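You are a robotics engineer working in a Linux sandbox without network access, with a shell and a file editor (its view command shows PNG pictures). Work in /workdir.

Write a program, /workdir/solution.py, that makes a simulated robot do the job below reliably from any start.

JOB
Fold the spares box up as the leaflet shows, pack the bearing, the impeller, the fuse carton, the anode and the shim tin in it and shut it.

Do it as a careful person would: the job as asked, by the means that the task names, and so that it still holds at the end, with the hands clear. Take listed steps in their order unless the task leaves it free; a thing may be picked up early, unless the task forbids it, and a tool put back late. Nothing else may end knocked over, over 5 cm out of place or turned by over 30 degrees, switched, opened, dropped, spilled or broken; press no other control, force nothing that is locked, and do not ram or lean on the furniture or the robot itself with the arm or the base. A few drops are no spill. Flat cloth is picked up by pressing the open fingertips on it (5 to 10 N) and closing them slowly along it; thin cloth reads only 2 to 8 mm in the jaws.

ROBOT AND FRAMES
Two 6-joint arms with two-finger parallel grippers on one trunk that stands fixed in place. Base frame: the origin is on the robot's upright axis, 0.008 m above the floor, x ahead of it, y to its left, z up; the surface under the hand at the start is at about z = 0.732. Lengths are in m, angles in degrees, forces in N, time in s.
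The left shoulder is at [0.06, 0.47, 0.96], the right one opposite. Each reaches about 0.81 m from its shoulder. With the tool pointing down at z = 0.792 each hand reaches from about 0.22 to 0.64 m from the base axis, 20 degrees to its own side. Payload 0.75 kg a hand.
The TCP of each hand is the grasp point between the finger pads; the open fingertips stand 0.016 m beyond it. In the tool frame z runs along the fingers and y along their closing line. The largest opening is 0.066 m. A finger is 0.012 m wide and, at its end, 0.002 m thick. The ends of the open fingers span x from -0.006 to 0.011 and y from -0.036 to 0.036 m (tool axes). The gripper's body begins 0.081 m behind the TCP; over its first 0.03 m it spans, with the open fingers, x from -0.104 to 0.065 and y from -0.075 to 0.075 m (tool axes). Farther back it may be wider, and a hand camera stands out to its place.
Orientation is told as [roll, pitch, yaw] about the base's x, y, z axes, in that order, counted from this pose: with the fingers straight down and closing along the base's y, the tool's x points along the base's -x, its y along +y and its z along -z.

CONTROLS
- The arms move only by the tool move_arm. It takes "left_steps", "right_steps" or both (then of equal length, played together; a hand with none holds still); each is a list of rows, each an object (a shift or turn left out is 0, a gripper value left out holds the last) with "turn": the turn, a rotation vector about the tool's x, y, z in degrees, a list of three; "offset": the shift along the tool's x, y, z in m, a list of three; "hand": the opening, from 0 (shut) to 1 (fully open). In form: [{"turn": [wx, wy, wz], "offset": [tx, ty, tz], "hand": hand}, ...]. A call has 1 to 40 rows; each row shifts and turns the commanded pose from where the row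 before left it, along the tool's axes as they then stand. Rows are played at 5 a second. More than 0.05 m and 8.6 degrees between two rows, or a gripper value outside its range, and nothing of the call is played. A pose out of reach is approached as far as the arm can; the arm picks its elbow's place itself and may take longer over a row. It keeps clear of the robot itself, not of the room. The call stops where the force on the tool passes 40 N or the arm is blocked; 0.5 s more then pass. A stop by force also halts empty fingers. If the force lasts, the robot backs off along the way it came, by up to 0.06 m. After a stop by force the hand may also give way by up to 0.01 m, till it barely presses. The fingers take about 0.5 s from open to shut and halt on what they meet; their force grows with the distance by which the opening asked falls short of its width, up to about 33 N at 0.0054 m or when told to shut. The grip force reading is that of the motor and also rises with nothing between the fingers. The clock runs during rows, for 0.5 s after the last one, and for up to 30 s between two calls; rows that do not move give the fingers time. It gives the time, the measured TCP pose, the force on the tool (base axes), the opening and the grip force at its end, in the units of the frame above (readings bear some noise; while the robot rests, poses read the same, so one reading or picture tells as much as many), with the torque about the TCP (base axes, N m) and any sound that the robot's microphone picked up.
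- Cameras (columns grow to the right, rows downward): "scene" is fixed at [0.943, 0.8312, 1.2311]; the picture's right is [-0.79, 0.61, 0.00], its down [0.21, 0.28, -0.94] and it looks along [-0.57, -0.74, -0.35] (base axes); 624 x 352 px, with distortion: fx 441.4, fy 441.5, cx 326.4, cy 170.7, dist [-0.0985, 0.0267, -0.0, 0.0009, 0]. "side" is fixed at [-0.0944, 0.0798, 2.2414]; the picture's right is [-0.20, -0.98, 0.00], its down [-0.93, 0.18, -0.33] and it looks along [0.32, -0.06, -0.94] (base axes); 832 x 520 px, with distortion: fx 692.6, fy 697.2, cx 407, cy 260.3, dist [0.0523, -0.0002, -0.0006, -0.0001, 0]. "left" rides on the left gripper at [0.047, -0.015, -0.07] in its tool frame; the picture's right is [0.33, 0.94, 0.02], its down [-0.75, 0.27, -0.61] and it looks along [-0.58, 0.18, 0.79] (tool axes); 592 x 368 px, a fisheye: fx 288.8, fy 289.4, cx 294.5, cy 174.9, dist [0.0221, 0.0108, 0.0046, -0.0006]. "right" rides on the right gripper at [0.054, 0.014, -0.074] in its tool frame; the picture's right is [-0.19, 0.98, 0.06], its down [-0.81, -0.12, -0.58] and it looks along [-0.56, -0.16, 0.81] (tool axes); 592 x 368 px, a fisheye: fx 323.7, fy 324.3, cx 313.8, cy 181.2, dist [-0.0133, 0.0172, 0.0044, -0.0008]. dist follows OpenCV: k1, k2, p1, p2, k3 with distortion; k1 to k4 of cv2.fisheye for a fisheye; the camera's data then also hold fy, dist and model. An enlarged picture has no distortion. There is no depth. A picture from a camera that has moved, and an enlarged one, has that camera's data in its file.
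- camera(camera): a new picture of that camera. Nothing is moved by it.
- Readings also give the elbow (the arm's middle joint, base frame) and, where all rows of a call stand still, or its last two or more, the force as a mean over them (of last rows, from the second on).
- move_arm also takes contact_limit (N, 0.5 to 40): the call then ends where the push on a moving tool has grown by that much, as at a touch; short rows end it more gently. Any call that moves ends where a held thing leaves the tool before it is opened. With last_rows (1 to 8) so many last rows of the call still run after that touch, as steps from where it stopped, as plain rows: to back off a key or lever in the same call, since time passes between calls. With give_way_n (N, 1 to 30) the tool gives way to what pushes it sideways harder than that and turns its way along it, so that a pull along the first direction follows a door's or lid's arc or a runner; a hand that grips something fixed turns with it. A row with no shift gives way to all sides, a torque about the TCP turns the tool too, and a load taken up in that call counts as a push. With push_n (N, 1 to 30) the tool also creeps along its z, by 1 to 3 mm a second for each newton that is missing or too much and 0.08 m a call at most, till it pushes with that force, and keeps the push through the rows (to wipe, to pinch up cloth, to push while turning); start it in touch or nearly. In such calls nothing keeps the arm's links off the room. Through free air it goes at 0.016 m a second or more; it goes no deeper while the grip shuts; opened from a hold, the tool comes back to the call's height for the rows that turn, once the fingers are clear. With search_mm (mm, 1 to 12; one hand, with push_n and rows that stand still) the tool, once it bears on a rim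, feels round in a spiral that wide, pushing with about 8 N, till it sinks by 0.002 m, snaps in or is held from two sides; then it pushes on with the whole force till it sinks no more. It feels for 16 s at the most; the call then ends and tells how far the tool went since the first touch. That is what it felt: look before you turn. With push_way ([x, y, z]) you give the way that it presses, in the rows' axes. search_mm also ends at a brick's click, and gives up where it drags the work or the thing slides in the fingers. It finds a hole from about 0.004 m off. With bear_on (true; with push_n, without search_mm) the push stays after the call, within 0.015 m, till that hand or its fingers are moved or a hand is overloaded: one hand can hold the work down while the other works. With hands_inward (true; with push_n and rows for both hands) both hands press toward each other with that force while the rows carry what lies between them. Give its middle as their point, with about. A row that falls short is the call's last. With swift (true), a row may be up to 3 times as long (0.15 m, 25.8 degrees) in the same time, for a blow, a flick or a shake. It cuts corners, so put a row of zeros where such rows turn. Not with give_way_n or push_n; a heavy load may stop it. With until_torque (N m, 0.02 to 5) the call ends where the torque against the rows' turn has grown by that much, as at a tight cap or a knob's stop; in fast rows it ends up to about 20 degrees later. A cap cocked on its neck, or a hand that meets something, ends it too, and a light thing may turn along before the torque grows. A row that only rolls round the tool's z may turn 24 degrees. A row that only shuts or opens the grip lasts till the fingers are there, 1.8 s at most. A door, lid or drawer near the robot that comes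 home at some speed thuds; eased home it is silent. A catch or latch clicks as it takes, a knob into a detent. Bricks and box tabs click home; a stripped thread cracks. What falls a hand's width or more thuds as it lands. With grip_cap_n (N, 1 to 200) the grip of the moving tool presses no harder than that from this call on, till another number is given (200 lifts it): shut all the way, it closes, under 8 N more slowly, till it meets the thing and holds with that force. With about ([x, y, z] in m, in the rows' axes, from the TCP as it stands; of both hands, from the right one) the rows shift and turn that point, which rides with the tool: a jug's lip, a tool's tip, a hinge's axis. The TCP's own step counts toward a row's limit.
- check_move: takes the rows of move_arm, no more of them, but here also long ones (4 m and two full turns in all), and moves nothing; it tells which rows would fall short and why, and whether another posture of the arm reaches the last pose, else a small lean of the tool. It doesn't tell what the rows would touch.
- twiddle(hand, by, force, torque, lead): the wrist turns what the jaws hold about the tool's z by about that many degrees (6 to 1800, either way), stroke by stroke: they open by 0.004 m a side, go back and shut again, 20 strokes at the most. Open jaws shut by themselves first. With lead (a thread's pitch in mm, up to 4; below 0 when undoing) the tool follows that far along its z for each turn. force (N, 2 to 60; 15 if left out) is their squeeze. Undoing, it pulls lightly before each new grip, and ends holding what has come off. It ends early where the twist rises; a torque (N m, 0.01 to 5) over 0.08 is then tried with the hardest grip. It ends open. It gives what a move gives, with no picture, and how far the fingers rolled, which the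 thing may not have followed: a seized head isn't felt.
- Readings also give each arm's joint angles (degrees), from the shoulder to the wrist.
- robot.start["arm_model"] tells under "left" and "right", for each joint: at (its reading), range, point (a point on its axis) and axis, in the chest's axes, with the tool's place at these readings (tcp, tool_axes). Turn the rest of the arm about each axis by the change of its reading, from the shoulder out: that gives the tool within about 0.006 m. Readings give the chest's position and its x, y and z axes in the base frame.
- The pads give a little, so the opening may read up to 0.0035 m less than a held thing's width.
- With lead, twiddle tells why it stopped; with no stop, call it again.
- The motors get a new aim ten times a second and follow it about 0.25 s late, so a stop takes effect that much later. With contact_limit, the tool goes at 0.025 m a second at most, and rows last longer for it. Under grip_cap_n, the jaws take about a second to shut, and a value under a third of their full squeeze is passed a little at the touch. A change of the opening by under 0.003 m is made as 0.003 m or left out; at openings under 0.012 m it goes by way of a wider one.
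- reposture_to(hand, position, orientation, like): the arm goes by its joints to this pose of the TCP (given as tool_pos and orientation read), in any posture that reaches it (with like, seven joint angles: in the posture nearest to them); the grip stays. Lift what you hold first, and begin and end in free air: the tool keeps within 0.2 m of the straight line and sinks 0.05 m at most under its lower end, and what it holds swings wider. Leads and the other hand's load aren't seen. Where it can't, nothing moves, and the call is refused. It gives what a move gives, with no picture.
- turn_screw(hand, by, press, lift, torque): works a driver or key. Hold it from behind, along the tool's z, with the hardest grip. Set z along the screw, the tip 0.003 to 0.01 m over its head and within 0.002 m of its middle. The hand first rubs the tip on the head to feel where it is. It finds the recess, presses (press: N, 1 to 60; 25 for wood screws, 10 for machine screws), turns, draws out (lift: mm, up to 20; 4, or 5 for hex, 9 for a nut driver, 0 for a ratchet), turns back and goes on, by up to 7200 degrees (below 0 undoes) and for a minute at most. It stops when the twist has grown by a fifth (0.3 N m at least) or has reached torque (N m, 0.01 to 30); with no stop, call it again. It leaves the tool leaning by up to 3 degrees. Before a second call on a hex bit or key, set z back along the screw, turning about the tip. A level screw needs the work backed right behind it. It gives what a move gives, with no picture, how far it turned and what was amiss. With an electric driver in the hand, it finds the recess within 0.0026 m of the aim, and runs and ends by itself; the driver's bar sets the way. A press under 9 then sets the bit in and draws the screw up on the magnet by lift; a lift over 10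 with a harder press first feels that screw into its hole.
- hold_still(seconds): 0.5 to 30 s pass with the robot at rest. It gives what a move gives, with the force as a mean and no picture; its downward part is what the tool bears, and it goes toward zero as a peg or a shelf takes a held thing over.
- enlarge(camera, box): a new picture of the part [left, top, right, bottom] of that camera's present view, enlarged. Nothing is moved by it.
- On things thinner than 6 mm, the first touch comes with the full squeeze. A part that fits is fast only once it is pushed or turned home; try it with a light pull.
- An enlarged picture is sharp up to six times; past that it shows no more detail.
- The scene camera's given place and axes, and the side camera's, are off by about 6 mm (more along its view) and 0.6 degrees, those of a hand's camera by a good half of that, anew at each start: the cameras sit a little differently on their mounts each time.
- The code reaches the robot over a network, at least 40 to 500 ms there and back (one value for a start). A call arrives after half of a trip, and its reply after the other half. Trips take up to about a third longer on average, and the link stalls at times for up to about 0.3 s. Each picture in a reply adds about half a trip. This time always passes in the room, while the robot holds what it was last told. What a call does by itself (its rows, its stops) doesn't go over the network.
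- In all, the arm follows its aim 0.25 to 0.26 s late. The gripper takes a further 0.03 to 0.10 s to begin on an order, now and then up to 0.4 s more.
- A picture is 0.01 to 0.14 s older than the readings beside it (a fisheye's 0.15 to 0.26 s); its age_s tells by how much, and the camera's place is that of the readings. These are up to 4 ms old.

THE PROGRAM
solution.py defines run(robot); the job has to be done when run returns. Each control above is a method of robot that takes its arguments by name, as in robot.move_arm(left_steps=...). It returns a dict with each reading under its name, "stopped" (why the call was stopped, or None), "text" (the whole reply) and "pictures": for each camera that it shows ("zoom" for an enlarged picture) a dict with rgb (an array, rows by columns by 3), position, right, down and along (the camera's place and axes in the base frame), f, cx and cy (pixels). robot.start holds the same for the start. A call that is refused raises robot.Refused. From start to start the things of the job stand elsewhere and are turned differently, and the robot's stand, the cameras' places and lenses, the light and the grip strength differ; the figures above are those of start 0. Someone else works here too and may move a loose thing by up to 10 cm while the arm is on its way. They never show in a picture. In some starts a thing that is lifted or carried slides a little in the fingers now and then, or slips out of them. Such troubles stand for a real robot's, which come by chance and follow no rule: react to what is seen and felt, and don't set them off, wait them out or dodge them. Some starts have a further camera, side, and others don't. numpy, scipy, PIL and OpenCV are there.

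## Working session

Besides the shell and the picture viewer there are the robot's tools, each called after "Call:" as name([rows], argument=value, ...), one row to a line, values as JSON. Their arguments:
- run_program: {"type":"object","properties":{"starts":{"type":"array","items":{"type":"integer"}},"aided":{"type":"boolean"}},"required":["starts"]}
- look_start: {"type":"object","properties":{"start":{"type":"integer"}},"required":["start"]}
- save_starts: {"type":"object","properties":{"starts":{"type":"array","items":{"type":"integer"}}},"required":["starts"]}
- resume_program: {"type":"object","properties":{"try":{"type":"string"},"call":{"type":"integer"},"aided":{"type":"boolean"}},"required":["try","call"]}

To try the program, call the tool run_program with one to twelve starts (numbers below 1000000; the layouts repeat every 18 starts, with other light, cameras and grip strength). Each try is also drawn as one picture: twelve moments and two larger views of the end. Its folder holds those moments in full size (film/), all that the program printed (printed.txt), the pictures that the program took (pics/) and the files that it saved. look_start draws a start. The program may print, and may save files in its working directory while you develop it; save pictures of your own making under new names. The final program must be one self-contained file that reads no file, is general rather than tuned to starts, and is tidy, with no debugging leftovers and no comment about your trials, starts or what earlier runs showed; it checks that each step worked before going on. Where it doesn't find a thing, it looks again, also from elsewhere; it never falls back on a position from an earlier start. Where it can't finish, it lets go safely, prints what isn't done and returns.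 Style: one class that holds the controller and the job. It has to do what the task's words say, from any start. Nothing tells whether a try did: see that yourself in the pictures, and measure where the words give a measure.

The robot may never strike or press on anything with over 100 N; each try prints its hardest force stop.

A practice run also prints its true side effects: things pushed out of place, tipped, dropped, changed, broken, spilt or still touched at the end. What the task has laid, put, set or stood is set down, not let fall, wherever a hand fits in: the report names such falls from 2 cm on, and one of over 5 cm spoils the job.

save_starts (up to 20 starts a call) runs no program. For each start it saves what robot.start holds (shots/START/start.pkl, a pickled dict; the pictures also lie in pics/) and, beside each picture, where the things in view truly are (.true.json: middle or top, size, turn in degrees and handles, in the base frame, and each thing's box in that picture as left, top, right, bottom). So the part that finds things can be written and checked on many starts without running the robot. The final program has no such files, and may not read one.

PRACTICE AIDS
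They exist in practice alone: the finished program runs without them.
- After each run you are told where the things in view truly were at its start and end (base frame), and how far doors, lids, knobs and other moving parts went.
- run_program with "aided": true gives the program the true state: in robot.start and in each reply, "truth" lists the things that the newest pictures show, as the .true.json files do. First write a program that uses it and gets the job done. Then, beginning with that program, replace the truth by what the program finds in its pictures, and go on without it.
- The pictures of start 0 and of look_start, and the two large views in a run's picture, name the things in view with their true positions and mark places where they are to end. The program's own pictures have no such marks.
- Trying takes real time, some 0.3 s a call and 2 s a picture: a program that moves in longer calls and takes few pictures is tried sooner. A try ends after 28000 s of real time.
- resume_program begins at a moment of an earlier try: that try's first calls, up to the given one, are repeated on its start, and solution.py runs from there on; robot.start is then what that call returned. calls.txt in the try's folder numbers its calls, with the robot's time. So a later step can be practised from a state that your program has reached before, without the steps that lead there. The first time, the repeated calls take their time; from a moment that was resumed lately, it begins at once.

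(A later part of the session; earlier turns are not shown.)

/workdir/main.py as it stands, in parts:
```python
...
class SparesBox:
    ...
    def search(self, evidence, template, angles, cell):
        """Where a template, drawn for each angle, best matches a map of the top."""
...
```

Call:
run_program(starts=[0,3,8,9], aided=true)

```text
start 0: the program ran to its end; ended at 869 s after 330 calls; force stops 2, the hardest at 41 N; side effects: none; picture: runs/060_start0/film.png
truly, at the start (base frame, m): spares box middle [0.324, -0.24, 0.734], turned 0.0 degrees; bearing middle [0.648, 0.09, 0.743], turned 98.0 degrees; spares box inside top [0.324, -0.239, 0.735], turned 0.0 degrees; impeller middle [0.565, -0.542, 0.743], turned -150.0 degrees; fuse carton middle [0.34, -0.56, 0.742], turned -85.0 degrees; anode middle [0.478, -0.434, 0.742], turned 122.0 degrees; shim tin middle [0.453, 0.301, 0.742], turned -106.0 degrees; spares box wall top middle [0.325, -0.375, 0.734], turned to -0.0 degrees (shut 90.0, open 0.0); spares box inner wall middle [0.325, -0.402, 0.734], turned to -0.0 degrees (shut 90.0, open 0.0); spares box front wall middle [0.325, -0.347, 0.734], turned to -0.0 degrees (shut 90.0, open 0.0); spares box left front ear middle [0.204, -0.349, 0.734], turned to -0.0 degrees (shut 90.0, open 0.0); spares box left side middle [0.203, -0.241, 0.734], turned to 0.0 degrees (shut 90.0, open 0.0); spares box right front ear middle [0.446, -0.347, 0.734], turned to -0.0 degrees (shut 90.0, open 0.0); spares box right side middle [0.445, -0.24, 0.734], turned to 0.0 degrees (shut 90.0, open 0.0); spares box back wall middle [0.323, -0.134, 0.734], turned to -0.0 degrees (shut 90.0, open 0.0); spares box left back ear middle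 [0.202, -0.136, 0.734], turned to 0.0 degrees (shut 90.0, open 0.0)
truly, at the end (base frame, m): spares box middle [0.389, -0.062, 0.734], turned 6.0 degrees; bearing middle [0.648, 0.09, 0.743], turned 98.0 degrees; spares box inside top [0.389, -0.061, 0.735], turned 6.0 degrees; impeller middle [0.565, -0.542, 0.743], turned -150.0 degrees; fuse carton middle [0.34, -0.56, 0.742], turned -85.0 degrees; anode middle [0.478, -0.434, 0.742], turned 122.0 degrees; shim tin middle [0.453, 0.301, 0.742], turned -106.0 degrees; spares box left front ear middle [0.294, -0.18, 0.756], turned to -1.1 degrees (shut 90.0, open 0.0); spares box back wall middle [0.378, 0.043, 0.734], turned to -0.1 degrees (shut 90.0, open 0.0); spares box front wall middle [0.4, -0.168, 0.734], turned to 0.7 degrees (shut 90.0, open 0.0); spares box wall top middle [0.403, -0.196, 0.734], turned to -0.0 degrees (shut 90.0, open 0.0); spares box inner wall middle [0.406, -0.223, 0.735], turned to 0.1 degrees (shut 90.0, open 0.0); spares box left side middle [0.283, -0.073, 0.757], turned to 67.2 degrees (shut 90.0, open 0.0); spares box right side middle [0.494, -0.051, 0.757], turned to 68.1 degrees (shut 90.0, open 0.0); spares box left back ear middle [0.272, 0.032, 0.756], turned to -1.1 degrees (shut 90.0, open 0.0); spares box right back ear middle [0.484, 0.054, 0.756], turned to -1.3 degrees (shut 90.0, open 0.0)
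truly, parts that move: spares box wall top turns from 90 (shut) to 0 (open) degrees: -0 at the start, -0 to 0.1 on the way, -0 at the end; spares box inner wall turns from 90 (shut) to 0 (open) degrees: -0 at the start, -0 to 0.1 on the way, 0.1 at the end; spares box front wall turns from 90 (shut) to 0 (open) degrees: -0 at the start, -0 to 0.7 on the way, 0.7 at the end; spares box left front ear turns from 90 (shut) to 0 (open) degrees: -0 at the start, -1.1 to -0 on the way, -1.1 at the end; spares box left side turns from 90 (shut) to 0 (open) degrees: 0 at the start, 0 to 67.5 on the way, 67.2 at the end; spares box right front ear turns from 90 (shut) to 0 (open) degrees: -0 at the start, -1.3 to 12.8 on the way, -0.3 at the end; spares box right side turns from 90 (shut) to 0 (open) degrees: 0 at the start, 0 to 95.5 on the way, 68.1 at the end; spares box back wall turns from 90 (shut) to 0 (open) degrees: -0 at the start, -1 to 0.1 on the way, -0.1 at the end
1 the far side has not stayed up
3 stopped in row 16 (right hand): the force on the tool passed its limit
3 stopped in row 16 (right hand): the force on the tool passed its limit

start 3: the program ran to its end; ended at 453 s after 194 calls; force stops 0; side effects: none; picture: runs/060_start3/film.png
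truly, at the start (base frame, m): spares box middle [0.415, 0.009, 0.735], turned 35.0 degrees; bearing middle [0.433, 0.349, 0.744], turned 124.0 degrees; spares box inside top [0.414, 0.011, 0.737], turned 35.0 degrees; impeller middle [0.564, -0.253, 0.744], turned -74.0 degrees; fuse carton middle [0.646, -0.128, 0.744], turned 37.0 degrees; anode middle [0.257, 0.433, 0.743], turned -125.0 degrees; shim tin middle [0.657, -0.245, 0.744], turned -173.0 degrees; spares box right lid wing middle [0.383, 0.245, 0.735], turned to 0.0 degrees (shut 90.0, open 0.0); spares box lid middle [0.294, 0.178, 0.735], turned to 0.0 degrees (shut 90.0, open 0.0); spares box right back ear middle [0.452, 0.166, 0.735], turned to 0.0 degrees (shut 90.0, open 0.0); spares box back wall middle [0.353, 0.096, 0.735], turned to -0.0 degrees (shut 90.0, open 0.0); spares box lid flap middle [0.238, 0.257, 0.735], turned to 0.0 degrees (shut 90.0, open 0.0); spares box right side middle [0.513, 0.08, 0.735], turned to 0.0 degrees (shut 90.0, open 0.0); spares box left lid wing middle [0.202, 0.116, 0.735], turned to 0.0 degrees (shut 90.0, open 0.0); leaflet middle [0.653, 0.119, 0.867], turned -53.0 degrees; spares box left back ear middle [0.255, 0.025, 0.735], turned to 0.0 degrees (shut 90.0, open 0.0)
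truly, at the end (base frame, m): spares box middle [0.324, 0.068, 0.736], turned 16.0 degrees; bearing middle [0.433, 0.349, 0.744], turned 124.0 degrees; spares box inside top [0.324, 0.069, 0.737], turned 16.0 degrees; impeller middle [0.564, -0.253, 0.744], turned -74.0 degrees; fuse carton middle [0.646, -0.128, 0.744], turned 37.0 degrees; anode middle [0.257, 0.433, 0.743], turned -125.0 degrees; shim tin middle [0.657, -0.245, 0.744], turned -173.0 degrees; spares box back wall middle [0.295, 0.17, 0.736], turned to 0.0 degrees (shut 90.0, open 0.0); spares box front wall middle [0.353, -0.035, 0.736], turned to 0.1 degrees (shut 90.0, open 0.0); spares box wall top middle [0.361, -0.061, 0.736], turned to -0.0 degrees (shut 90.0, open 0.0); spares box left front ear middle [0.237, -0.069, 0.736], turned to 0.0 degrees (shut 90.0, open 0.0); spares box inner wall middle [0.368, -0.088, 0.736], turned to -0.0 degrees (shut 90.0, open 0.0); spares box left back ear middle [0.179, 0.136, 0.736], turned to 0.0 degrees (shut 90.0, open 0.0); spares box left side middle [0.208, 0.035, 0.736], turned to 0.0 degrees (shut 90.0, open 0.0); spares box right back ear middle [0.41, 0.202, 0.745], turned to 0.0 degrees (shut 90.0, open 0.0); spares box lid middle [0.268, 0.267, 0.736], turned to -0.0 degrees (shut 90.0, open 0.0)
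truly, parts that move: spares box right lid wing turns from 90 (shut) to 0 (open) degrees: 0 at the start, 0 to 0 on the way, 0 at the end; spares box lid turns from 90 (shut) to 0 (open) degrees: 0 at the start, -0.1 to 0 on the way, -0 at the end; spares box right back ear turns from 90 (shut) to 0 (open) degrees: 0 at the start, 0 to 0 on the way, 0 at the end; spares box back wall turns from 90 (shut) to 0 (open) degrees: -0 at the start, -0 to 0.1 on the way, 0 at the end; spares box lid flap turns from 90 (shut) to 0 (open) degrees: 0 at the start, 0 to 0 on the way, 0 at the end; spares box right side turns from 90 (shut) to 0 (open) degrees: 0 at the start, 0 to 48.6 on the way, 21.6 at the end; spares box left lid wing turns from 90 (shut) to 0 (open) degrees: 0 at the start, 0 to 0 on the way, 0 at the end; spares box left back ear turns from 90 (shut) to 0 (open) degrees: 0 at the start, 0 to 0 on the way, 0 at the end
1 there is no room for the right hand
1 there is no room for the right hand

start 8: the program ran to its end; ended at 862 s after 333 calls; force stops 2, the hardest at 48 N; side effects: sb impeller on the floor; picture: runs/060_start8/film.png
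truly, at the start (base frame, m): spares box middle [0.253, -0.146, 0.743], turned -4.0 degrees; bearing middle [0.284, -0.447, 0.752], turned 117.0 degrees; spares box inside top [0.253, -0.144, 0.745], turned -4.0 degrees; impeller middle [0.387, 0.228, 0.752], turned 144.0 degrees; fuse carton middle [0.586, 0.069, 0.752], turned 133.0 degrees; anode middle [0.372, -0.484, 0.751], turned 162.0 degrees; shim tin middle [0.352, -0.605, 0.752], turned -105.0 degrees; spares box back wall middle [0.261, -0.04, 0.743], turned to -0.0 degrees (shut 90.0, open 0.0); spares box right back ear middle [0.381, -0.049, 0.743], turned to 0.0 degrees (shut 90.0, open 0.0); spares box lid middle [0.268, 0.061, 0.743], turned to 0.0 degrees (shut 90.0, open 0.0); spares box right lid wing middle [0.379, 0.056, 0.743], turned to 0.0 degrees (shut 90.0, open 0.0); spares box right side middle [0.374, -0.154, 0.743], turned to 0.0 degrees (shut 90.0, open 0.0); spares box left back ear middle [0.14, -0.032, 0.743], turned to 0.0 degrees (shut 90.0, open 0.0); spares box left lid wing middle [0.158, 0.072, 0.743], turned to 0.0 degrees (shut 90.0, open 0.0); spares box inner wall middle [0.242, -0.307, 0.743], turned to -0.0 degrees (shut 90.0, open 0.0); spares box left side middle [0.132, -0.137, 0.743], turned to 0.0 degrees (shut 90.0, open 0.0)
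truly, at the end (base frame, m): spares box middle [0.388, 0.051, 0.743], turned -7.0 degrees; bearing middle [0.284, -0.447, 0.752], turned 117.0 degrees; spares box inside top [0.388, 0.052, 0.745], turned -7.0 degrees; impeller middle [0.218, 0.557, 0.025], turned 100.0 degrees; fuse carton middle [0.586, 0.069, 0.752], turned 133.0 degrees; anode middle [0.372, -0.484, 0.751], turned 162.0 degrees; shim tin middle [0.352, -0.605, 0.752], turned -105.0 degrees; spares box left front ear middle [0.29, -0.026, 0.779], turned to 71.0 degrees (shut 90.0, open 0.0); spares box front wall middle [0.376, -0.055, 0.743], turned to -0.0 degrees (shut 90.0, open 0.0); spares box left side middle [0.278, 0.064, 0.763], turned to 54.1 degrees (shut 90.0, open 0.0); spares box wall top middle [0.373, -0.082, 0.744], turned to 4.5 degrees (shut 90.0, open 0.0); spares box inner wall middle [0.37, -0.108, 0.754], turned to 19.3 degrees (shut 90.0, open 0.0); spares box right front ear middle [0.463, -0.047, 0.779], turned to 69.4 degrees (shut 90.0, open 0.0); spares box right side middle [0.497, 0.038, 0.764], turned to 58.5 degrees (shut 90.0, open 0.0); spares box left back ear middle [0.29, 0.169, 0.763], turned to -0.6 degrees (shut 90.0, open 0.0); spares box back wall middle [0.4, 0.156, 0.743], turned to 0.0 degrees (shut 90.0, open 0.0)
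truly, parts that move: spares box back wall turns from 90 (shut) to 0 (open) degrees: -0 at the start, -0.6 to 0.2 on the way, 0 at the end; spares box right back ear turns from 90 (shut) to 0 (open) degrees: 0 at the start, -1.1 to 0 on the way, -1 at the end; spares box lid turns from 90 (shut) to 0 (open) degrees: 0 at the start, -0.1 to 0 on the way, -0 at the end; spares box right lid wing turns from 90 (shut) to 0 (open) degrees: 0 at the start, 0 to 0 on the way, 0 at the end; spares box right side turns from 90 (shut) to 0 (open) degrees: 0 at the start, 0 to 78.9 on the way, 58.5 at the end; spares box left back ear turns from 90 (shut) to 0 (open) degrees: 0 at the start, -0.6 to 0 on the way, -0.6 at the end; spares box left lid wing turns from 90 (shut) to 0 (open) degrees: 0 at the start, 0 to 0 on the way, 0 at the end; spares box inner wall turns from 90 (shut) to 0 (open) degrees: -0 at the start, -0.1 to 42.7 on the way, 19.3 at the end
3 stopped in row 14 (right hand): the force on the tool passed its limit
5 stopped in row 1 (right hand): the force on the tool passed its limit 
5 the right hand does not reach

start 9: the program ran to its end; ended at 667 s after 280 calls; force stops 0; side effects: none; picture: runs/060_start9/film.png
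truly, at the start (base frame, m): spares box middle [0.381, -0.103, 0.743], turned 21.0 degrees; bearing middle [0.384, -0.399, 0.752], turned 77.0 degrees; spares box inside top [0.38, -0.101, 0.744], turned 21.0 degrees; impeller middle [0.495, -0.364, 0.752], turned 123.0 degrees; fuse carton middle [0.675, -0.428, 0.751], turned -122.0 degrees; anode middle [0.54, 0.221, 0.751], turned 127.0 degrees; shim tin middle [0.339, 0.292, 0.752], turned -120.0 degrees; spares box lid middle [0.308, 0.091, 0.743], turned to 0.0 degrees (shut 90.0, open 0.0); spares box back wall middle [0.343, -0.003, 0.743], turned to -0.0 degrees (shut 90.0, open 0.0); spares box inner wall middle [0.438, -0.254, 0.743], turned to -0.0 degrees (shut 90.0, open 0.0); spares box right lid wing middle [0.411, 0.133, 0.743], turned to 0.0 degrees (shut 90.0, open 0.0); spares box wall top middle [0.428, -0.228, 0.743], turned to -0.0 degrees (shut 90.0, open 0.0); spares box left front ear middle [0.305, -0.246, 0.743], turned to -0.0 degrees (shut 90.0, open 0.0); spares box right back ear middle [0.457, 0.039, 0.743], turned to 0.0 degrees (shut 90.0, open 0.0); spares box front wall middle [0.418, -0.202, 0.743], turned to -0.0 degrees (shut 90.0, open 0.0); spares box lid flap middle [0.274, 0.182, 0.743], turned to 0.0 degrees (shut 90.0, open 0.0)
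truly, at the end (base frame, m): spares box middle [0.371, -0.099, 0.743], turned 19.0 degrees; bearing middle [0.384, -0.399, 0.752], turned 77.0 degrees; spares box inside top [0.37, -0.097, 0.745], turned 19.0 degrees; impeller middle [0.495, -0.364, 0.752], turned 123.0 degrees; fuse carton middle [0.675, -0.428, 0.751], turned -122.0 degrees; anode middle [0.54, 0.221, 0.751], turned 127.0 degrees; shim tin middle [0.339, 0.292, 0.752], turned -120.0 degrees; spares box front wall middle [0.406, -0.199, 0.743], turned to 0.0 degrees (shut 90.0, open 0.0); spares box wall top middle [0.415, -0.226, 0.743], turned to -0.0 degrees (shut 90.0, open 0.0); spares box left front ear middle [0.292, -0.24, 0.743], turned to 0.0 degrees (shut 90.0, open 0.0); spares box inner wall middle [0.424, -0.251, 0.743], turned to -0.0 degrees (shut 90.0, open 0.0); spares box left side middle [0.256, -0.138, 0.743], turned to 0.1 degrees (shut 90.0, open 0.0); spares box right front ear middle [0.507, -0.165, 0.765], turned to -0.9 degrees (shut 90.0, open 0.0); spares box right side middle [0.471, -0.064, 0.766], turned to 67.3 degrees (shut 90.0, open 0.0); spares box back wall middle [0.336, 0.002, 0.743], turned to -0.0 degrees (shut 90.0, open 0.0); spares box left back ear middle [0.222, -0.039, 0.743], turned to 0.0 degrees (shut 90.0, open 0.0)
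truly, parts that move: spares box lid turns from 90 (shut) to 0 (open) degrees: 0 at the start, 0 to 0 on the way, -0 at the end; spares box back wall turns from 90 (shut) to 0 (open) degrees: -0 at the start, -0 to -0 on the way, -0 at the end; spares box inner wall turns from 90 (shut) to 0 (open) degrees: -0 at the start, -0 to -0 on the way, -0 at the end; spares box right lid wing turns from 90 (shut) to 0 (open) degrees: 0 at the start, 0 to 0 on the way, 0 at the end; spares box wall top turns from 90 (shut) to 0 (open) degrees: -0 at the start, -0 to -0 on the way, -0 at the end; spares box left front ear turns from 90 (shut) to 0 (open) degrees: -0 at the start, -0 to -0 on the way, 0 at the end; spares box right back ear turns from 90 (shut) to 0 (open) degrees: 0 at the start, -0.9 to 0 on the way, -0.9 at the end; spares box front wall turns from 90 (shut) to 0 (open) degrees: -0 at the start, -0 to 0.1 on the way, 0 at the end
2 there is no room for the right hand
2 the near side does not come off the top
```

```bash
cd /workdir && W=150 dev/lg 60 0 | head -120
```

```text
1 l survey/anchor [303 400 272] w66 N0 P3 @324,-240,2,0
2 r survey/anchor [294 -400 274] w66 N0 P-4 @324,-240,2,0
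MARK s0 75 t=198 real=147
77 r drag/hold [0 20 7] w66 N0 P5 @6,6,-2,1
78 r hold/press [-3 18 2] w66 N0 P5 @6,6,-2,1
79 r make_room/drag [-16 41 0] w66 N0 P4 @6,6,-2,1
80 r drag/rise [-1 23 75] w66 N0 P-8 @12,-18,-2,-6
87 r drag/hold [0 19 5] w66 N0 P4 @6,6,-2,1
88 r hold/press [-2 17 -1] w66 N0 P6 @6,6,-2,1
89 r make_room/drag [-16 43 0] w66 N0 P4 @5,7,-2,1
90 r drag/rise [0 24 75] w66 N0 P-9 @12,-18,-2,-6
97 r drag/hold [0 20 6] w66 N0 P6 @6,6,-2,0
98 r hold/press [-2 17 1] w66 N0 P5 @6,6,-2,0
99 r make_room/drag [-14 39 0] w66 N0 P4 @6,6,-2,0
100 r drag/rise [-2 23 75] w66 N0 P-8 @12,-16,-2,-7
107 r fold_side/prise [115 1 3] w66 N0 P5 @6,6,-2,0
108 r prise/press [113 0 -3] w66 N0 P19 @5,6,-2,0
109 r prise/grip [116 0 -3] w56 N8 P16 @4,7,-2,0
110 r fold_side/prise [104 -1 15] w49 N0 P11 fs10 @-1,5,-2,0
111 r prise/grip [104 -2 17] w54 N0 P1 @-3,5,-2,0
112 r fold_side/prise [117 -2 2] w63 N0 P4 @-4,4,-2,0
113 r prise/rise [120 -2 75] w63 N0 P-9 @-4,4,-2,0
121 l fold_side/hold [-17 55 7] w66 N0 P7 @6,6,-2,1
122 l hold/press [-16 53 5] w66 N0 P23 @7,4,-2,1
124 r fold_side [81 -38 71] w63 N0 P-8 fs12 @4,1,-2,0
125 l let_go/rise [-17 54 77] w66 N0 P-6 @3,4,-2,0
FAIL the far side has not stayed up
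140 r drag/hold [0 18 6] w63 N0 P5 @6,6,-2,1
141 r hold/press [-2 16 1] w63 N0 P4 @6,6,-2,1
142 r make_room/drag [-3 45 0] w63 N0 P4 @6,6,-2,1
143 r drag/rise [0 21 75] w63 N0 P-9 @5,-21,-2,-2
150 r drag/hold [1 18 8] w63 N0 P5 @6,6,-2,1
151 r hold/press [-1 17 2] w63 N0 P4 @6,6,-2,1
152 r make_room/drag [-4 43 1] w63 N0 P4 @6,6,-2,1
153 r drag/rise [0 22 77] w63 N0 P-9 @4,-19,-2,-4
160 r drag/hold [1 19 6] w63 N0 P5 @6,6,-2,1
161 r hold/press [-1 16 1] w63 N0 P4 @6,6,-2,1
162 r make_room/drag [-1 41 0] w63 N0 P4 @6,6,-2,1
163 r drag/rise [1 23 75] w63 N0 P-9 @-0,-17,-2,-8
171 l fold_side/hold [-16 56 6] w66 N0 P7 @6,6,-2,1
172 l hold/press [-15 53 5] w66 N0 P23 @7,3,-2,1
174 r fold_side [82 -37 72] w63 N0 P-9 fs68 @3,1,-2,0
175 l let_go/rise [-17 55 76] w66 N0 P-7 @3,3,-2,0
MARK s1 180 t=463 real=354
184 r drag/hold [0 18 7] w63 N0 P5 @6,6,-2,1
185 r hold/press [-2 15 1] w63 N0 P3 @6,6,-2,1
186 r make_room/drag [90 185 -1] w66 N0 P6 fbe-4 fs66 @41,49,-2,5
187 r drag/rise [3 21 75] w66 N0 P-7 fbe-1 @-38,-122,-2,9
194 r drag/hold [-1 18 6] w66 N0 P4 @6,6,-2,1
195 r hold/press [-3 16 1] w66 N0 P4 @6,6,-2,1
196 r make_room/drag [67 158 -1] w66 N0 P6 @36,53,-2,5
197 r drag/rise [1 22 75] w66 N0 P-8 @-16,-90,-2,13
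204 r drag/hold [0 18 6] w66 N0 P5 @5,6,-2,1
205 r hold/press [-3 16 -1] w66 N0 P6 @5,6,-2,1
206 r make_room/drag [45 108 -1] w66 N0 P6 ffe3 @29,59,-2,-0
207 r drag/rise [1 22 73] w66 N0 P-8 @-2,-32,-2,13
214 r fold_side/prise [-119 -3 3] w66 N0 P5 @4,7,-2,1
215 r prise/press [-120 -4 -3] w66 N0 P21 @4,6,-2,1
216 r prise/grip [-118 -4 -3] w57 N10 P20 @1,7,-2,0
217 r fold_side/prise [-109 -4 15] w47 N0 P18 ns10 @2,7,-2,0
218 r prise/grip [-109 -3 17] w51 N0 P7 @3,7,-2,0
219 r fold_side/prise [-119 -2 2] w66 N0 P8 @6,8,-2,0
220 r prise/rise [-119 -1 77] w66 N0 P-7 @6,8,-2,0
227 l fold_side/hold [13 54 8] w66 N0 P6 @4,7,-2,1
228 l hold/press [14 52 4] w66 N0 P23 @5,5,-2,1
230 r fold_side [-82 -57 71] w66 N0 P-7 ns68 @13,4,-2,2
231 l let_go/rise [15 53 79] w66 N0 P-6 @11,6,-2,2
MARK s2 237 t=627 real=488
238 l park/travel [-61 516 277] w66 N0 P4 ffe2 @4,7,-2,1
240 r drag/hold [-1 19 6] w66 N0 P4 @4,7,-2,1
241 r hold/press [-3 17 -1] w66 N0 P8 @4,7,-2,1
242 r make_room/drag [-18 57 -1] w66 N0 P5 @-3,32,-2,1
243 r drag/rise [-1 22 76] w66 N0 P-7 @14,-9,-2,4
250 r drag/hold [-1 18 7] w66 N0 P4 @4,7,-2,1
251 r hold/press [-3 15 -1] w66 N1 P6 @4,7,-2,1
252 r make_room/drag [-6 27 -1] w66 N0 P6 @3,14,-2,1
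253 r drag/rise [-2 21 75] w66 N0 P-8 @8,4,-2,3
260 r drag/hold [-1 17 6] w66 N0 P4 @4,6,-2,0
261 r hold/press [-3 15 -1] w66 N0 P8 @4,6,-2,0
262 r make_room/drag [-3 14 -1] w65 N0 P10 @4,6,-2,0
263 r drag/rise [-3 18 75] w66 N0 P-8 @10,6,-2,3
271 l fold_front_ear/hold [-1 46 7] w66 N0 P6 @4,7,-2,1
272 l hold/press [0 44 4] w66 N0 P23 @5,5,-2,1
274 r fold_front_ear [55 -114 42] w66 N0 P2 ffe12 fs95 @6,5,-2,2 stops so far: 1, the hardest at 40 N stopped in row 16 (right hand): the force on
FAIL stopped in row 16 (right hand): the force on the tool passed its limit at 40 N (the readings are from after the stop); the commanded pose is now 
276 l let_go/rise [1 42 87] w66 N0 P-8 @6,5,-2,2 stops so far: 1, the hardest at 40 N
277 r let_go/rise [55 -114 83] w66 N0 P-9 ffe-0 fs68 @6,5,-2,2 stops so far: 1, the hardest at 40 N
278 r travel/anchor [57 -114 84] w66 N0 P-4 @6,5,-2,2 stops so far: 1, the hardest at 40 N
279 r view/travel [20 -41 89] w66 N0 P4 @6,5,-2,2 stops so far: 1, the hardest at 40 N
281 r view/travel [-44 -93 106] w66 N0 P-8 @6,5,-2,2 stops so far: 1, the hardest at 40 N
284 l travel/anchor [-1 44 89] w66 N0 P-0 @4,7,-2,1 stops so far: 1, the hardest at 40 N
285 l park/travel [-48 484 273] w66 N0 P2 @4,7,-2,1 stops so far: 1, the hardest at 40 N
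286 r hold/travel [-1 19 74] w66 N0 P0 @4,7,-2,1 stops so far: 1, the hardest at 40 N
287 r drag/hold [0 19 4] w66 N0 P4 @4,7,-2,1 stops so far: 1, the hardest at 40 N
288 r hold/press [-1 18 -1] w66 N0 P13 @4,7,-2,1 stops so far: 1, the hardest at 40 N
289 r make_room/drag [-5 30 -1] w66 N0 P9 @1,16,-2,1 stops so far: 1, the hardest at 40 N
290 r drag/rise [-3 23 75] w66 N0 P-7 @7,5,-2,4 stops so far: 1, the hardest at 40 N
291 r view/travel [24 -36 85] w66 N0 P-8 @7,5,-2,4 stops so far: 1, the hardest at 40 N
293 r view/travel [-33 -51 78] w66 N0 P-5 @7,5,-2,4 stops so far: 1, the hardest at 40 N
296 r hold/travel [-1 19 74] w66 N0 P1 @4,7,-2,1 stops so far: 1, the hardest at 40 N
297 r drag/hold [-1 19 3] w66 N0 P3 @4,7,-2,1 stops so far: 1, the hardest at 40 N
298 r hold/press [-2 18 -1] w66 N0 P10 @4,7,-2,1 stops so far: 1, the hardest at 40 N
299 r make_room/drag [-6 14 -1] w65 N0 P10 @0,3,-2,0 stops so far: 1, the hardest at 40 N
300 r drag/rise [-4 16 73] w66 N0 P-7 @4,8,-2,3 stops so far: 1, the hardest at 40 N
301 r view/travel [23 -37 85] w66 N0 P-6 @4,8,-2,3 stops so far: 1, the hardest at 40 N
303 r view/travel [-33 -52 78] w66 N0 P-5 @4,8,-2,3 stops so far: 1, the hardest at 40 N
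306 r hold/travel [0 19 75] w66 N0 P-0 @4,6,-2,1 stops so far: 1, the hardest at 40 N
307 r drag/hold [-1 19 4] w66 N0 P3 @4,6,-2,1 stops so far: 1, the hardest at 40 N
308 r hold/press [-2 18 -1] w66 N0 P9 @4,6,-2,1 stops so far: 1, the hardest at 40 N
309 r make_room/drag [-1 22 -1] w66 N0 P8 @5,10,-2,1 stops so far: 1, the hardest at 40 N
310 r drag/rise [-1 23 75] w66 N0 P-7 @6,8,-2,2 stops so far: 1, the hardest at 40 N
311 r view/travel [23 -36 85] w66 N0 P-7 @6,8,-2,2 stops so far: 1, the hardest at 40 N
313 r view/travel [-33 -51 78] w66 N0 P-4 @6,8,-2,2 stops so far: 1, the hardest at 40 N
316 r park/travel [-108 -324 274] w66 N0 P4 @4,7,-2,1 stops so far: 1, the hardest at 40 N
317 l hold/travel [-1 44 75] w66 N0 P3 @4,7,-2,1 stops so far: 1, the hardest at 40 N
318 l fold_front_ear/hold [-3 45 5] w66 N0 P5 @4,7,-2,1 stops so far: 1, the hardest at 40 N
319 l hold/press [-1 44 4] w66 N0 P26 @4,6,-2,1 stops so far: 1, the hardest at 40 N
320 r fold_front_ear/travel [85 -118 79] w66 N0 P2 @5,5,-2,1 stops so far: 1, the hardest at 40 N
321 r fold_front_ear [55 -110 42] w66 N0 P5 ffe13 fs96 @6,6,-2,2 stops so far: 2, the hardest at 41 N stopped in row 16 (right hand): the force on
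FAIL stopped in row 16 (right hand): the force on the tool passed its limit at 41 N (the readings are from after the stop); the commanded pose is now 
```

```bash
cd /workdir && cat > dev/lg <<'E'
#!/usr/bin/env python3
# lg RUN START [from to] [regex]: compact log; box error only when it changes
import sys,re
a=sys.argv; lo,hi=(int(a[3]),int(a[4])) if len(a)>4 else (0,99999); last=None; n=0
for l in open(f'/workdir/runs/{int(a[1]):03d}_start{a[2]}/log.txt'):
    l=re.sub(r'stops so far: \d+, the hardest at \d+ N','',l); l=re.sub(r'stopped in row.*held.*','(lost)',l); l=re.sub(r' \(\w+ hand\): the force on the tool passed its limit at (\d+ N).*',r' \1',l)
    l=re.sub(r' +',' ',l).replace('[ ','[').strip(); m=re.match(r'\d+',l); n=int(m[0]) if m else n
    e=re.search(r' @(\S+)',l); moved=False
    if e:
        v=[float(x) for x in e[1].split(',')]; moved=last is None or max(abs(x-y) for x,y in zip(v,last))>1.5
        if moved: last=v
        else: l=l.replace(e[0],'')
    if re.search(r'(travel|anchor|rise) \[[^]]*\] w\d+ N\S+ P\S+$',l) or not lo<=n<=hi: continue
    if len(a)>5 and not re.search(a[5],l): continue
    print(l[:140])
E
chmod +x dev/lg; dev/lg 60 9 | grep -v 'drag/hold\|hold/press' | head -90
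```

```text
1 l survey/anchor [300 398 273] w66 N0 P4 @381,-103,11,21
19 l survey/travel [-26 241 146] w66 N0 P4 @5,1,-2,1
42 r survey/travel [-137 -196 103] w66 N0 P6 @6,7,-2,1
68 l view/travel [266 299 204] w66 N0 P-3 @4,3,-3,1
MARK s0 81 t=232 real=170
85 r make_room/drag [-9 16 -2] w66 N0 P10 @-0,4,-3,0
86 r drag/rise [-4 20 75] w66 N0 P-8 @9,5,-3,8
92 r hold/travel [-2 19 75] w66 N0 P0 @4,3,-3,1
95 r make_room/drag [-5 17 -2] w66 N0 P10
96 r drag/rise [-5 19 75] w66 N0 P-6 @9,2,-3,8
102 r hold/travel [-1 20 76] w66 N0 P0 @4,3,-3,1
105 r make_room/drag [-8 15 -2] w66 N0 P8 @0,2,-3,1
106 r drag/rise [-3 16 75] w66 N0 P-8 @6,6,-3,6
112 r prise/travel [116 -19 59] w66 N0 P-1 @4,3,-3,1
114 r prise/press [114 -20 -2] w66 N0 P22
115 r prise/grip [115 -20 -4] w61 N10 P19 @2,2,-3,0
116 r fold_side/prise [105 -21 13] w48 N0 P3 fs22 @-3,2,-3,0 (lost)
117 l fold_side/prise [99 502 265] w66 N0 P-2 (lost)
121 r prise/grip [103 -21 15] w52 N0 P-3 @-6,3,-3,0
122 r fold_side/prise [121 -18 12] w66 N0 P4 @-8,4,-3,0
130 l travel/anchor [106 502 266] w66 N0 P2 @4,3,-3,1
132 l fold_side/hold [-15 55 5] w66 N0 P6
134 r fold_side/travel [116 -55 69] w66 N0 P0 @3,1,-3,1
135 r fold_side [80 -56 70] w66 N0 P-8 fs68 @-1,-1,-3,-1
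MARK s1 141 t=368 real=290
142 l park/travel [93 510 266] w66 N0 P3 @3,3,-3,1
146 r make_room/drag [6 10 -2] w66 N0 P5 @7,4,-3,2
147 r drag/rise [2 16 76] w66 N0 P-7 @-1,10,-3,-16
153 r hold/travel [-1 19 74] w66 N0 P-0 @3,3,-3,1
156 r make_room/drag [1 11 -2] w66 N0 P4 @5,4,-3,1
157 r drag/rise [4 16 76] w66 N0 P-8 @1,7,-3,-17
163 r hold/travel [-2 20 75] w66 N0 P1 @3,2,-3,1
166 r make_room/drag [6 11 -2] w66 N0 P4 @8,4,-3,1
167 r drag/rise [3 16 77] w66 N0 P-7 @-2,8,-3,-14
FAIL there is no room for the right hand
174 r view/travel [21 -36 98] w66 N0 P2 @3,3,-3,1
182 r make_room/drag [7 13 -2] w66 N0 P4 @8,4,-3,2
183 r drag/rise [4 17 76] w66 N0 P-8 @-2,7,-3,-11
189 r hold/travel [-2 18 75] w66 N0 P1 @3,3,-3,1
192 r make_room/drag [-2 10 -2] w65 N0 P13
193 r drag/rise [2 15 75] w66 N0 P-7 @1,6,-3,-12
199 r hold/travel [0 20 76] w66 N0 P0 @4,3,-3,1
202 r make_room/drag [6 14 -2] w66 N0 P4 @7,5,-3,1
203 r drag/rise [4 17 75] w66 N0 P-7 @1,7,-3,-10
209 r prise/travel [-118 -20 58] w66 N0 P6 @3,3,-3,1
211 r prise/press [-120 -23 -4] w66 N0 P12
212 r prise/grip [-120 -23 -4] w54 N6 P15 @1,2,-3,1
213 r prise/grip [-120 -23 -4] w60 N0 P-1 @3,2,-3,1
222 r prise/press [-116 -20 5] w66 N0 P5
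223 r prise/grip [-116 -19 6] w53 N0 P3
224 r prise/grip [-116 -19 6] w58 N0 P-5
233 r prise/press [-117 -18 7] w66 N0 P4
234 r prise/grip [-117 -18 7] w53 N0 P3
235 r prise/grip [-117 -18 7] w59 N0 P-4
244 r prise/press [-117 -18 7] w66 N0 P4
245 r prise/grip [-118 -19 5] w54 N0 P3
246 r prise/grip [-118 -20 4] w60 N0 P-6
255 r prise/press [-112 -15 12] w66 N0 P4
256 r prise/grip [-112 -15 11] w53 N0 P3
257 r prise/grip [-113 -15 11] w59 N0 P-6
266 r prise/press [-113 -15 15] w66 N0 P5
267 r prise/grip [-113 -15 13] w54 N0 P2
268 r prise/grip [-114 -16 13] w60 N0 P-7
FAIL the near side does not come off the top
MARK end 280 t=667 real=497
```

```bash
cd /workdir && dev/lg 60 8 | grep -v 'drag/hold\|hold/press' | head -90; echo; dev/lg 60 3 | grep -v 'drag/hold\|hold/press'| head -40
```

```text
1 l survey/anchor [300 399 273] w66 N0 P5 @253,-146,11,-4 head pan, tilt: [-9.1, 63.9]
2 r survey/anchor [296 -400 275] w66 N0 P-5 head pan, tilt: [-9.1, 63.9]
3 l survey/travel [420 329 268] w66 N0 P-3 head pan, tilt: [-9.1, 63.9]
5 l survey/travel [401 111 268] w66 N0 P-8 head pan, tilt: [-9.1, 63.9]
7 l survey/travel [260 80 269] w66 N0 P4 head pan, tilt: [-9.1, 63.9]
9 l survey/travel [280 329 269] w66 N0 P4 head pan, tilt: [-9.1, 63.9]
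11 r survey/travel [421 -329 269] w66 N0 P-2 head pan, tilt: [-9.1, 63.9]
13 r survey/travel [401 -111 269] w66 N0 P-6 head pan, tilt: [-9.1, 63.9]
15 r survey/travel [261 -81 269] w66 N0 P2 head pan, tilt: [-9.1, 63.9]
17 r survey/travel [280 -330 269] w66 N0 P2 head pan, tilt: [-9.1, 63.9]
19 l survey/travel [56 163 122] w66 N0 P3 @5,4,-1,0 head pan, tilt: [-9.1, 63.9]
21 l survey/travel [131 44 66] w66 N0 P3 head pan, tilt: [-9.1, 63.9]
23 l survey/travel [25 276 59] w66 N0 P-5 head pan, tilt: [-9.1, 63.9]
25 l survey/travel [69 71 70] w66 N0 P4 head pan, tilt: [-9.1, 63.9]
27 l survey/travel [96 104 129] w66 N0 P-4 head pan, tilt: [-9.1, 63.9]
29 l survey/travel [116 112 98] w66 N0 P2 head pan, tilt: [-9.1, 63.9]
31 l survey/travel [54 239 59] w66 N0 P-7 head pan, tilt: [-9.1, 63.9]
33 l survey/travel [46 41 106] w66 N0 P2 head pan, tilt: [-9.1, 63.9]
35 l survey/travel [85 280 125] w66 N0 P-2 head pan, tilt: [-9.1, 63.9]
37 l park/travel [9 553 267] w66 N0 P2 head pan, tilt: [-9.1, 63.9]
38 r survey/travel [55 185 87] w66 N0 P3 @4,3,2,1 head pan, tilt: [-9.1, 63.9]
40 r survey/travel [81 15 65] w66 N0 P-9 head pan, tilt: [-9.1, 63.9]
42 r survey/travel [14 -136 123] w66 N0 P-3 head pan, tilt: [-9.1, 63.9]
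44 r survey/travel [50 -212 152] w66 N0 P5 head pan, tilt: [-9.1, 63.9]
45 r survey/travel [43 -215 110] w66 N0 P7 head pan, tilt: [-9.1, 63.9]
47 r survey/travel [143 49 54] w66 N0 P5 head pan, tilt: [-9.1, 63.9]
49 r survey/travel [131 -192 63] w66 N0 P-6 head pan, tilt: [-9.1, 63.9]
50 r survey/travel [126 -215 127] w66 N0 P5 head pan, tilt: [-9.1, 63.9]
52 r survey/travel [46 199 78] w66 N0 P1 head pan, tilt: [-9.1, 63.9]
53 r survey/travel [18 228 83] w66 N0 P2 head pan, tilt: [-9.1, 63.9]
55 r survey/travel [62 69 154] w66 N0 P-6 head pan, tilt: [-9.1, 63.9]
56 r survey/travel [89 -109 96] w66 N0 P-10 head pan, tilt: [-9.1, 63.9]
58 r survey/travel [76 -154 68] w66 N0 P6 head pan, tilt: [-9.1, 63.9]
60 r park/travel [70 -247 270] w66 N0 P-8 head pan, tilt: [-9.1, 63.9]
62 l view/travel [202 442 243] w66 N0 P-3 @2,-0,-0,0 head pan, tilt: [-9.1, 63.9]
64 l view/travel [199 638 268] w66 N0 P-8 head pan, tilt: [-9.1, 63.9]
66 l view/travel [-60 628 267] w66 N0 P3 head pan, tilt: [-9.1, 63.9]
68 l park/travel [9 548 267] w66 N0 P-5 head pan, tilt: [-9.1, 63.9]
69 r view/travel [256 -86 270] w66 N0 P-1 head pan, tilt: [-9.1, 63.9]
71 r view/travel [266 -294 268] w66 N0 P0 head pan, tilt: [-9.1, 63.9]
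73 r view/travel [10 -323 268] w66 N0 P2 head pan, tilt: [-9.1, 63.9]
75 r park/travel [67 -250 267] w66 N0 P-4 head pan, tilt: [-9.1, 63.9]
MARK s0 75 t=230 real=168
76 l hold/travel [-1 20 77] w66 N0 P1 head pan, tilt: [-9.1, 63.9]
79 l make_room/drag [12 21 3] w66 N0 P8 @16,-3,-0,0 head pan, tilt: [-9.1, 63.9]
80 l drag/rise [5 22 76] w66 N0 P-7 @5,-6,-0,7 head pan, tilt: [-9.1, 63.9]
81 l view/travel [26 41 127] w66 N0 P0 head pan, tilt: [-9.1, 63.9]
83 l view/travel [-33 86 107] w66 N0 P-2 head pan, tilt: [-9.1, 63.9]
86 l hold/travel [0 20 76] w66 N0 P2 @2,-0,-0,-0 head pan, tilt: [-9.1, 63.9]
89 l make_room/drag [5 17 4] w66 N0 P11 @7,-5,-0,-0 head pan, tilt: [-9.1, 63.9]
90 l drag/rise [4 20 76] w66 N0 P-8 @5,-3,-0,5 head pan, tilt: [-9.1, 63.9]
91 l view/travel [26 40 129] w66 N0 P-8 head pan, tilt: [-9.1, 63.9]
93 l view/travel [-33 85 106] w66 N0 P-2 head pan, tilt: [-9.1, 63.9]
96 l park/travel [-16 554 268] w66 N0 P3 @2,-0,-0,0 head pan, tilt: [-9.1, 63.9]
97 r prise/travel [115 1 58] w66 N0 P3 head pan, tilt: [-9.1, 63.9]
98 r fold_side/prise [114 1 1] w66 N0 P4 head pan, tilt: [-9.1, 63.9]
99 r prise/press [113 0 -1] w66 N0 P23 head pan, tilt: [-9.1, 63.9]
100 r prise/grip [116 0 -2] w58 N10 P22 head pan, tilt: [-9.1, 63.9]
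101 r fold_side/prise [104 0 15] w47 N0 P15 fs16 @-1,-0,-0,-1 head pan, tilt: [-9.1, 63.9]
102 r prise/grip [103 -1 17] w52 N0 P5 @-3,-1,-0,-1 head pan, tilt: [-9.1, 63.9]
103 r fold_side/prise [115 -1 3] w66 N0 P6 @-5,-2,-0,-1 head pan, tilt: [-9.1, 63.9]
104 r prise/rise [117 2 75] w66 N0 P-7 head pan, tilt: [-9.1, 63.9]
105 r view/travel [131 -42 118] w66 N0 P-7 head pan, tilt: [-9.1, 63.9]
107 r view/travel [54 -62 79] w66 N0 P-4 head pan, tilt: [-9.1, 63.9]
110 r park/travel [55 -243 267] w66 N0 P-7 @2,-1,-0,0 head pan, tilt: [-9.1, 63.9]
111 l hold/travel [-16 56 75] w66 N0 P2 head pan, tilt: [-9.1, 63.9]
112 l fold_side/hold [-16 55 6] w66 N0 P5 head pan, tilt: [-9.1, 63.9]
114 r fold_side/travel [117 -54 69] w66 N0 P3 head pan, tilt: [-9.1, 63.9]
115 r fold_side [80 -55 69] w66 N0 P-8 fs69 @-0,-5,-0,-1 head pan, tilt: [-9.1, 63.9]
116 l let_go/rise [-18 55 75] w66 N0 P-7 @-0,-3,-0,-1 head pan, tilt: [-9.1, 63.9]
117 r view/travel [119 -46 161] w66 N0 P-4 head pan, tilt: [-9.1, 63.9]
119 r view/travel [23 -90 126] w66 N0 P6 head pan, tilt: [-9.1, 63.9]
MARK s1 121 t=355 real=278
122 l hold/travel [0 21 76] w66 N0 P2 @2,0,-0,0 head pan, tilt: [-9.1, 63.9]
125 l make_room/drag [79 202 3] w66 N0 P8 @77,157,-0,4 head pan, tilt: [-9.1, 63.9]
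126 l make_room/drag [92 229 3] w66 N0 P9 ffe3 @89,180,-0,5 head pan, tilt: [-9.1, 63.9]
127 l drag/rise [2 26 76] w66 N0 P-7 @-5,-30,-0,9 head pan, tilt: [-9.1, 63.9]
128 l view/travel [28 37 131] w66 N0 P-6 head pan, tilt: [-9.1, 63.9]
130 l view/travel [-33 60 86] w66 N0 P-3 head pan, tilt: [-9.1, 63.9]
133 l hold/travel [-1 21 76] w66 N0 P0 @2,-0,-0,1 head pan, tilt: [-9.1, 63.9]
136 l make_room/drag [13 52 0] w66 N0 P10 ffe5 @15,22,-0,-2 head pan, tilt: [-9.1, 63.9] heard: thud
137 l drag/rise [1 26 77] w66 N0 P-7 @2,-10,-0,8 head pan, tilt: [-9.1, 63.9] heard: thud, thud
138 l view/travel [22 32 106] w66 N0 P-2 head pan, tilt: [-9.1, 63.9]
140 l view/travel [-32 60 87] w66 N0 P-2 head pan, tilt: [-9.1, 63.9]
143 l hold/travel [-1 22 76] w66 N0 P0 @2,-0,-0,0 head pan, tilt: [-9.1, 63.9]
146 l make_room/drag [-3 43 0] w66 N0 P10 ffe1 @1,13,-0,-1 head pan, tilt: [-9.1, 63.9]
147 l drag/rise [0 25 76] w66 N0 P-8 @4,-9,-0,7 head pan, tilt: [-9.1, 63.9]
148 l view/travel [41 38 150] w66 N0 P-4 head pan, tilt: [-9.1, 63.9]
150 l view/travel [-33 60 88] w66 N0 P-4 head pan, tilt: [-9.1, 63.9]
153 l prise/travel [-117 2 60] w66 N0 P1 @2,-0,-0,-0 head pan, tilt: [-9.1, 63.9]

1 l survey/anchor [301 398 273] w66 N0 P5 @415,9,3,35
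19 l survey/travel [-110 -38 69] w66 N0 P4 @-0,3,-1,-0
42 r survey/travel [-150 6 100] w66 N0 P4 @2,0,-4,-0
MARK s0 77 t=209 real=163
81 l make_room/drag [-24 78 -1] w66 N0 P11 @-24,53,-4,-10
82 l drag/rise [-3 22 76] w66 N0 P-7 @11,-1,-3,14
88 l hold/travel [-1 22 74] w66 N0 P0 @1,0,-3,0
91 l make_room/drag [-16 76 -1] w66 N0 P8 @-17,46,-4,-4
92 l drag/rise [-5 23 74] w66 N0 P-8 @4,-5,-3,10
98 l hold/travel [0 21 74] w66 N0 P1 @1,0,-3,-0
101 l make_room/drag [18 -22 0] w66 N0 P8 @17,-42,-4,-1
102 l drag/rise [2 16 73] w66 N0 P-7 @3,-0,-3,10
108 l prise/travel [114 21 57] w66 N0 P0 @1,0,-3,-0
110 l prise/press [116 23 -1] w65 N0 P27
111 l prise/grip [122 23 -2] w53 N4 P25 @3,0,-4,-0
112 l prise/grip [119 23 -1] w59 N0 P14
119 l prise/travel [115 21 57] w66 N0 P1 @1,0,-3,-0
121 l prise/press [115 22 0] w65 N0 P25
122 l prise/grip [120 22 -1] w53 N1 P24
123 l prise/grip [117 22 0] w59 N0 P10
132 l prise/press [116 22 -1] w66 N0 P22
133 l prise/grip [115 22 -1] w63 N10 P25
134 l fold_side/prise [110 23 18] w52 N5 P17 fs49
135 l prise/grip [111 24 19] w56 N0 P10 fs22 @-1,1,-4,-0
136 l fold_side/prise [118 22 3] w66 N0 P9 @-4,0,-4,-0
143 l hold/travel [-18 55 72] w66 N0 P2 @2,0,-3,-0
145 l fold_side/hold [-18 56 5] w66 N0 P8
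FAIL there is no room for the right hand
154 r park/travel [-196 -390 272] w66 N0 P2 @2,1,-3,0
158 l make_room/drag [0 26 0] w65 N0 P14 @2,-1,-4,0
159 l drag/rise [2 25 74] w66 N0 P-7 @2,-3,-4,9
165 l hold/travel [-1 20 74] w66 N0 P0 @2,0,-4,0
168 l make_room/drag [1 28 0] w66 N0 P10
169 l drag/rise [0 25 73] w66 N0 P-7 @2,-5,-3,9
175 l hold/travel [-3 20 74] w66 N0 P0 @2,1,-3,0
178 l make_room/drag [-16 69 -1] w66 N0 P9 @-15,43,-4,-4
179 l drag/rise [-5 22 74] w66 N0 P-7 @3,-3,-3,5
185 l hold/travel [-16 57 74] w66 N0 P4 @2,1,-3,0
186 l fold_side/hold [-15 58 3] w66 N0 P7
FAIL there is no room for the right hand
```

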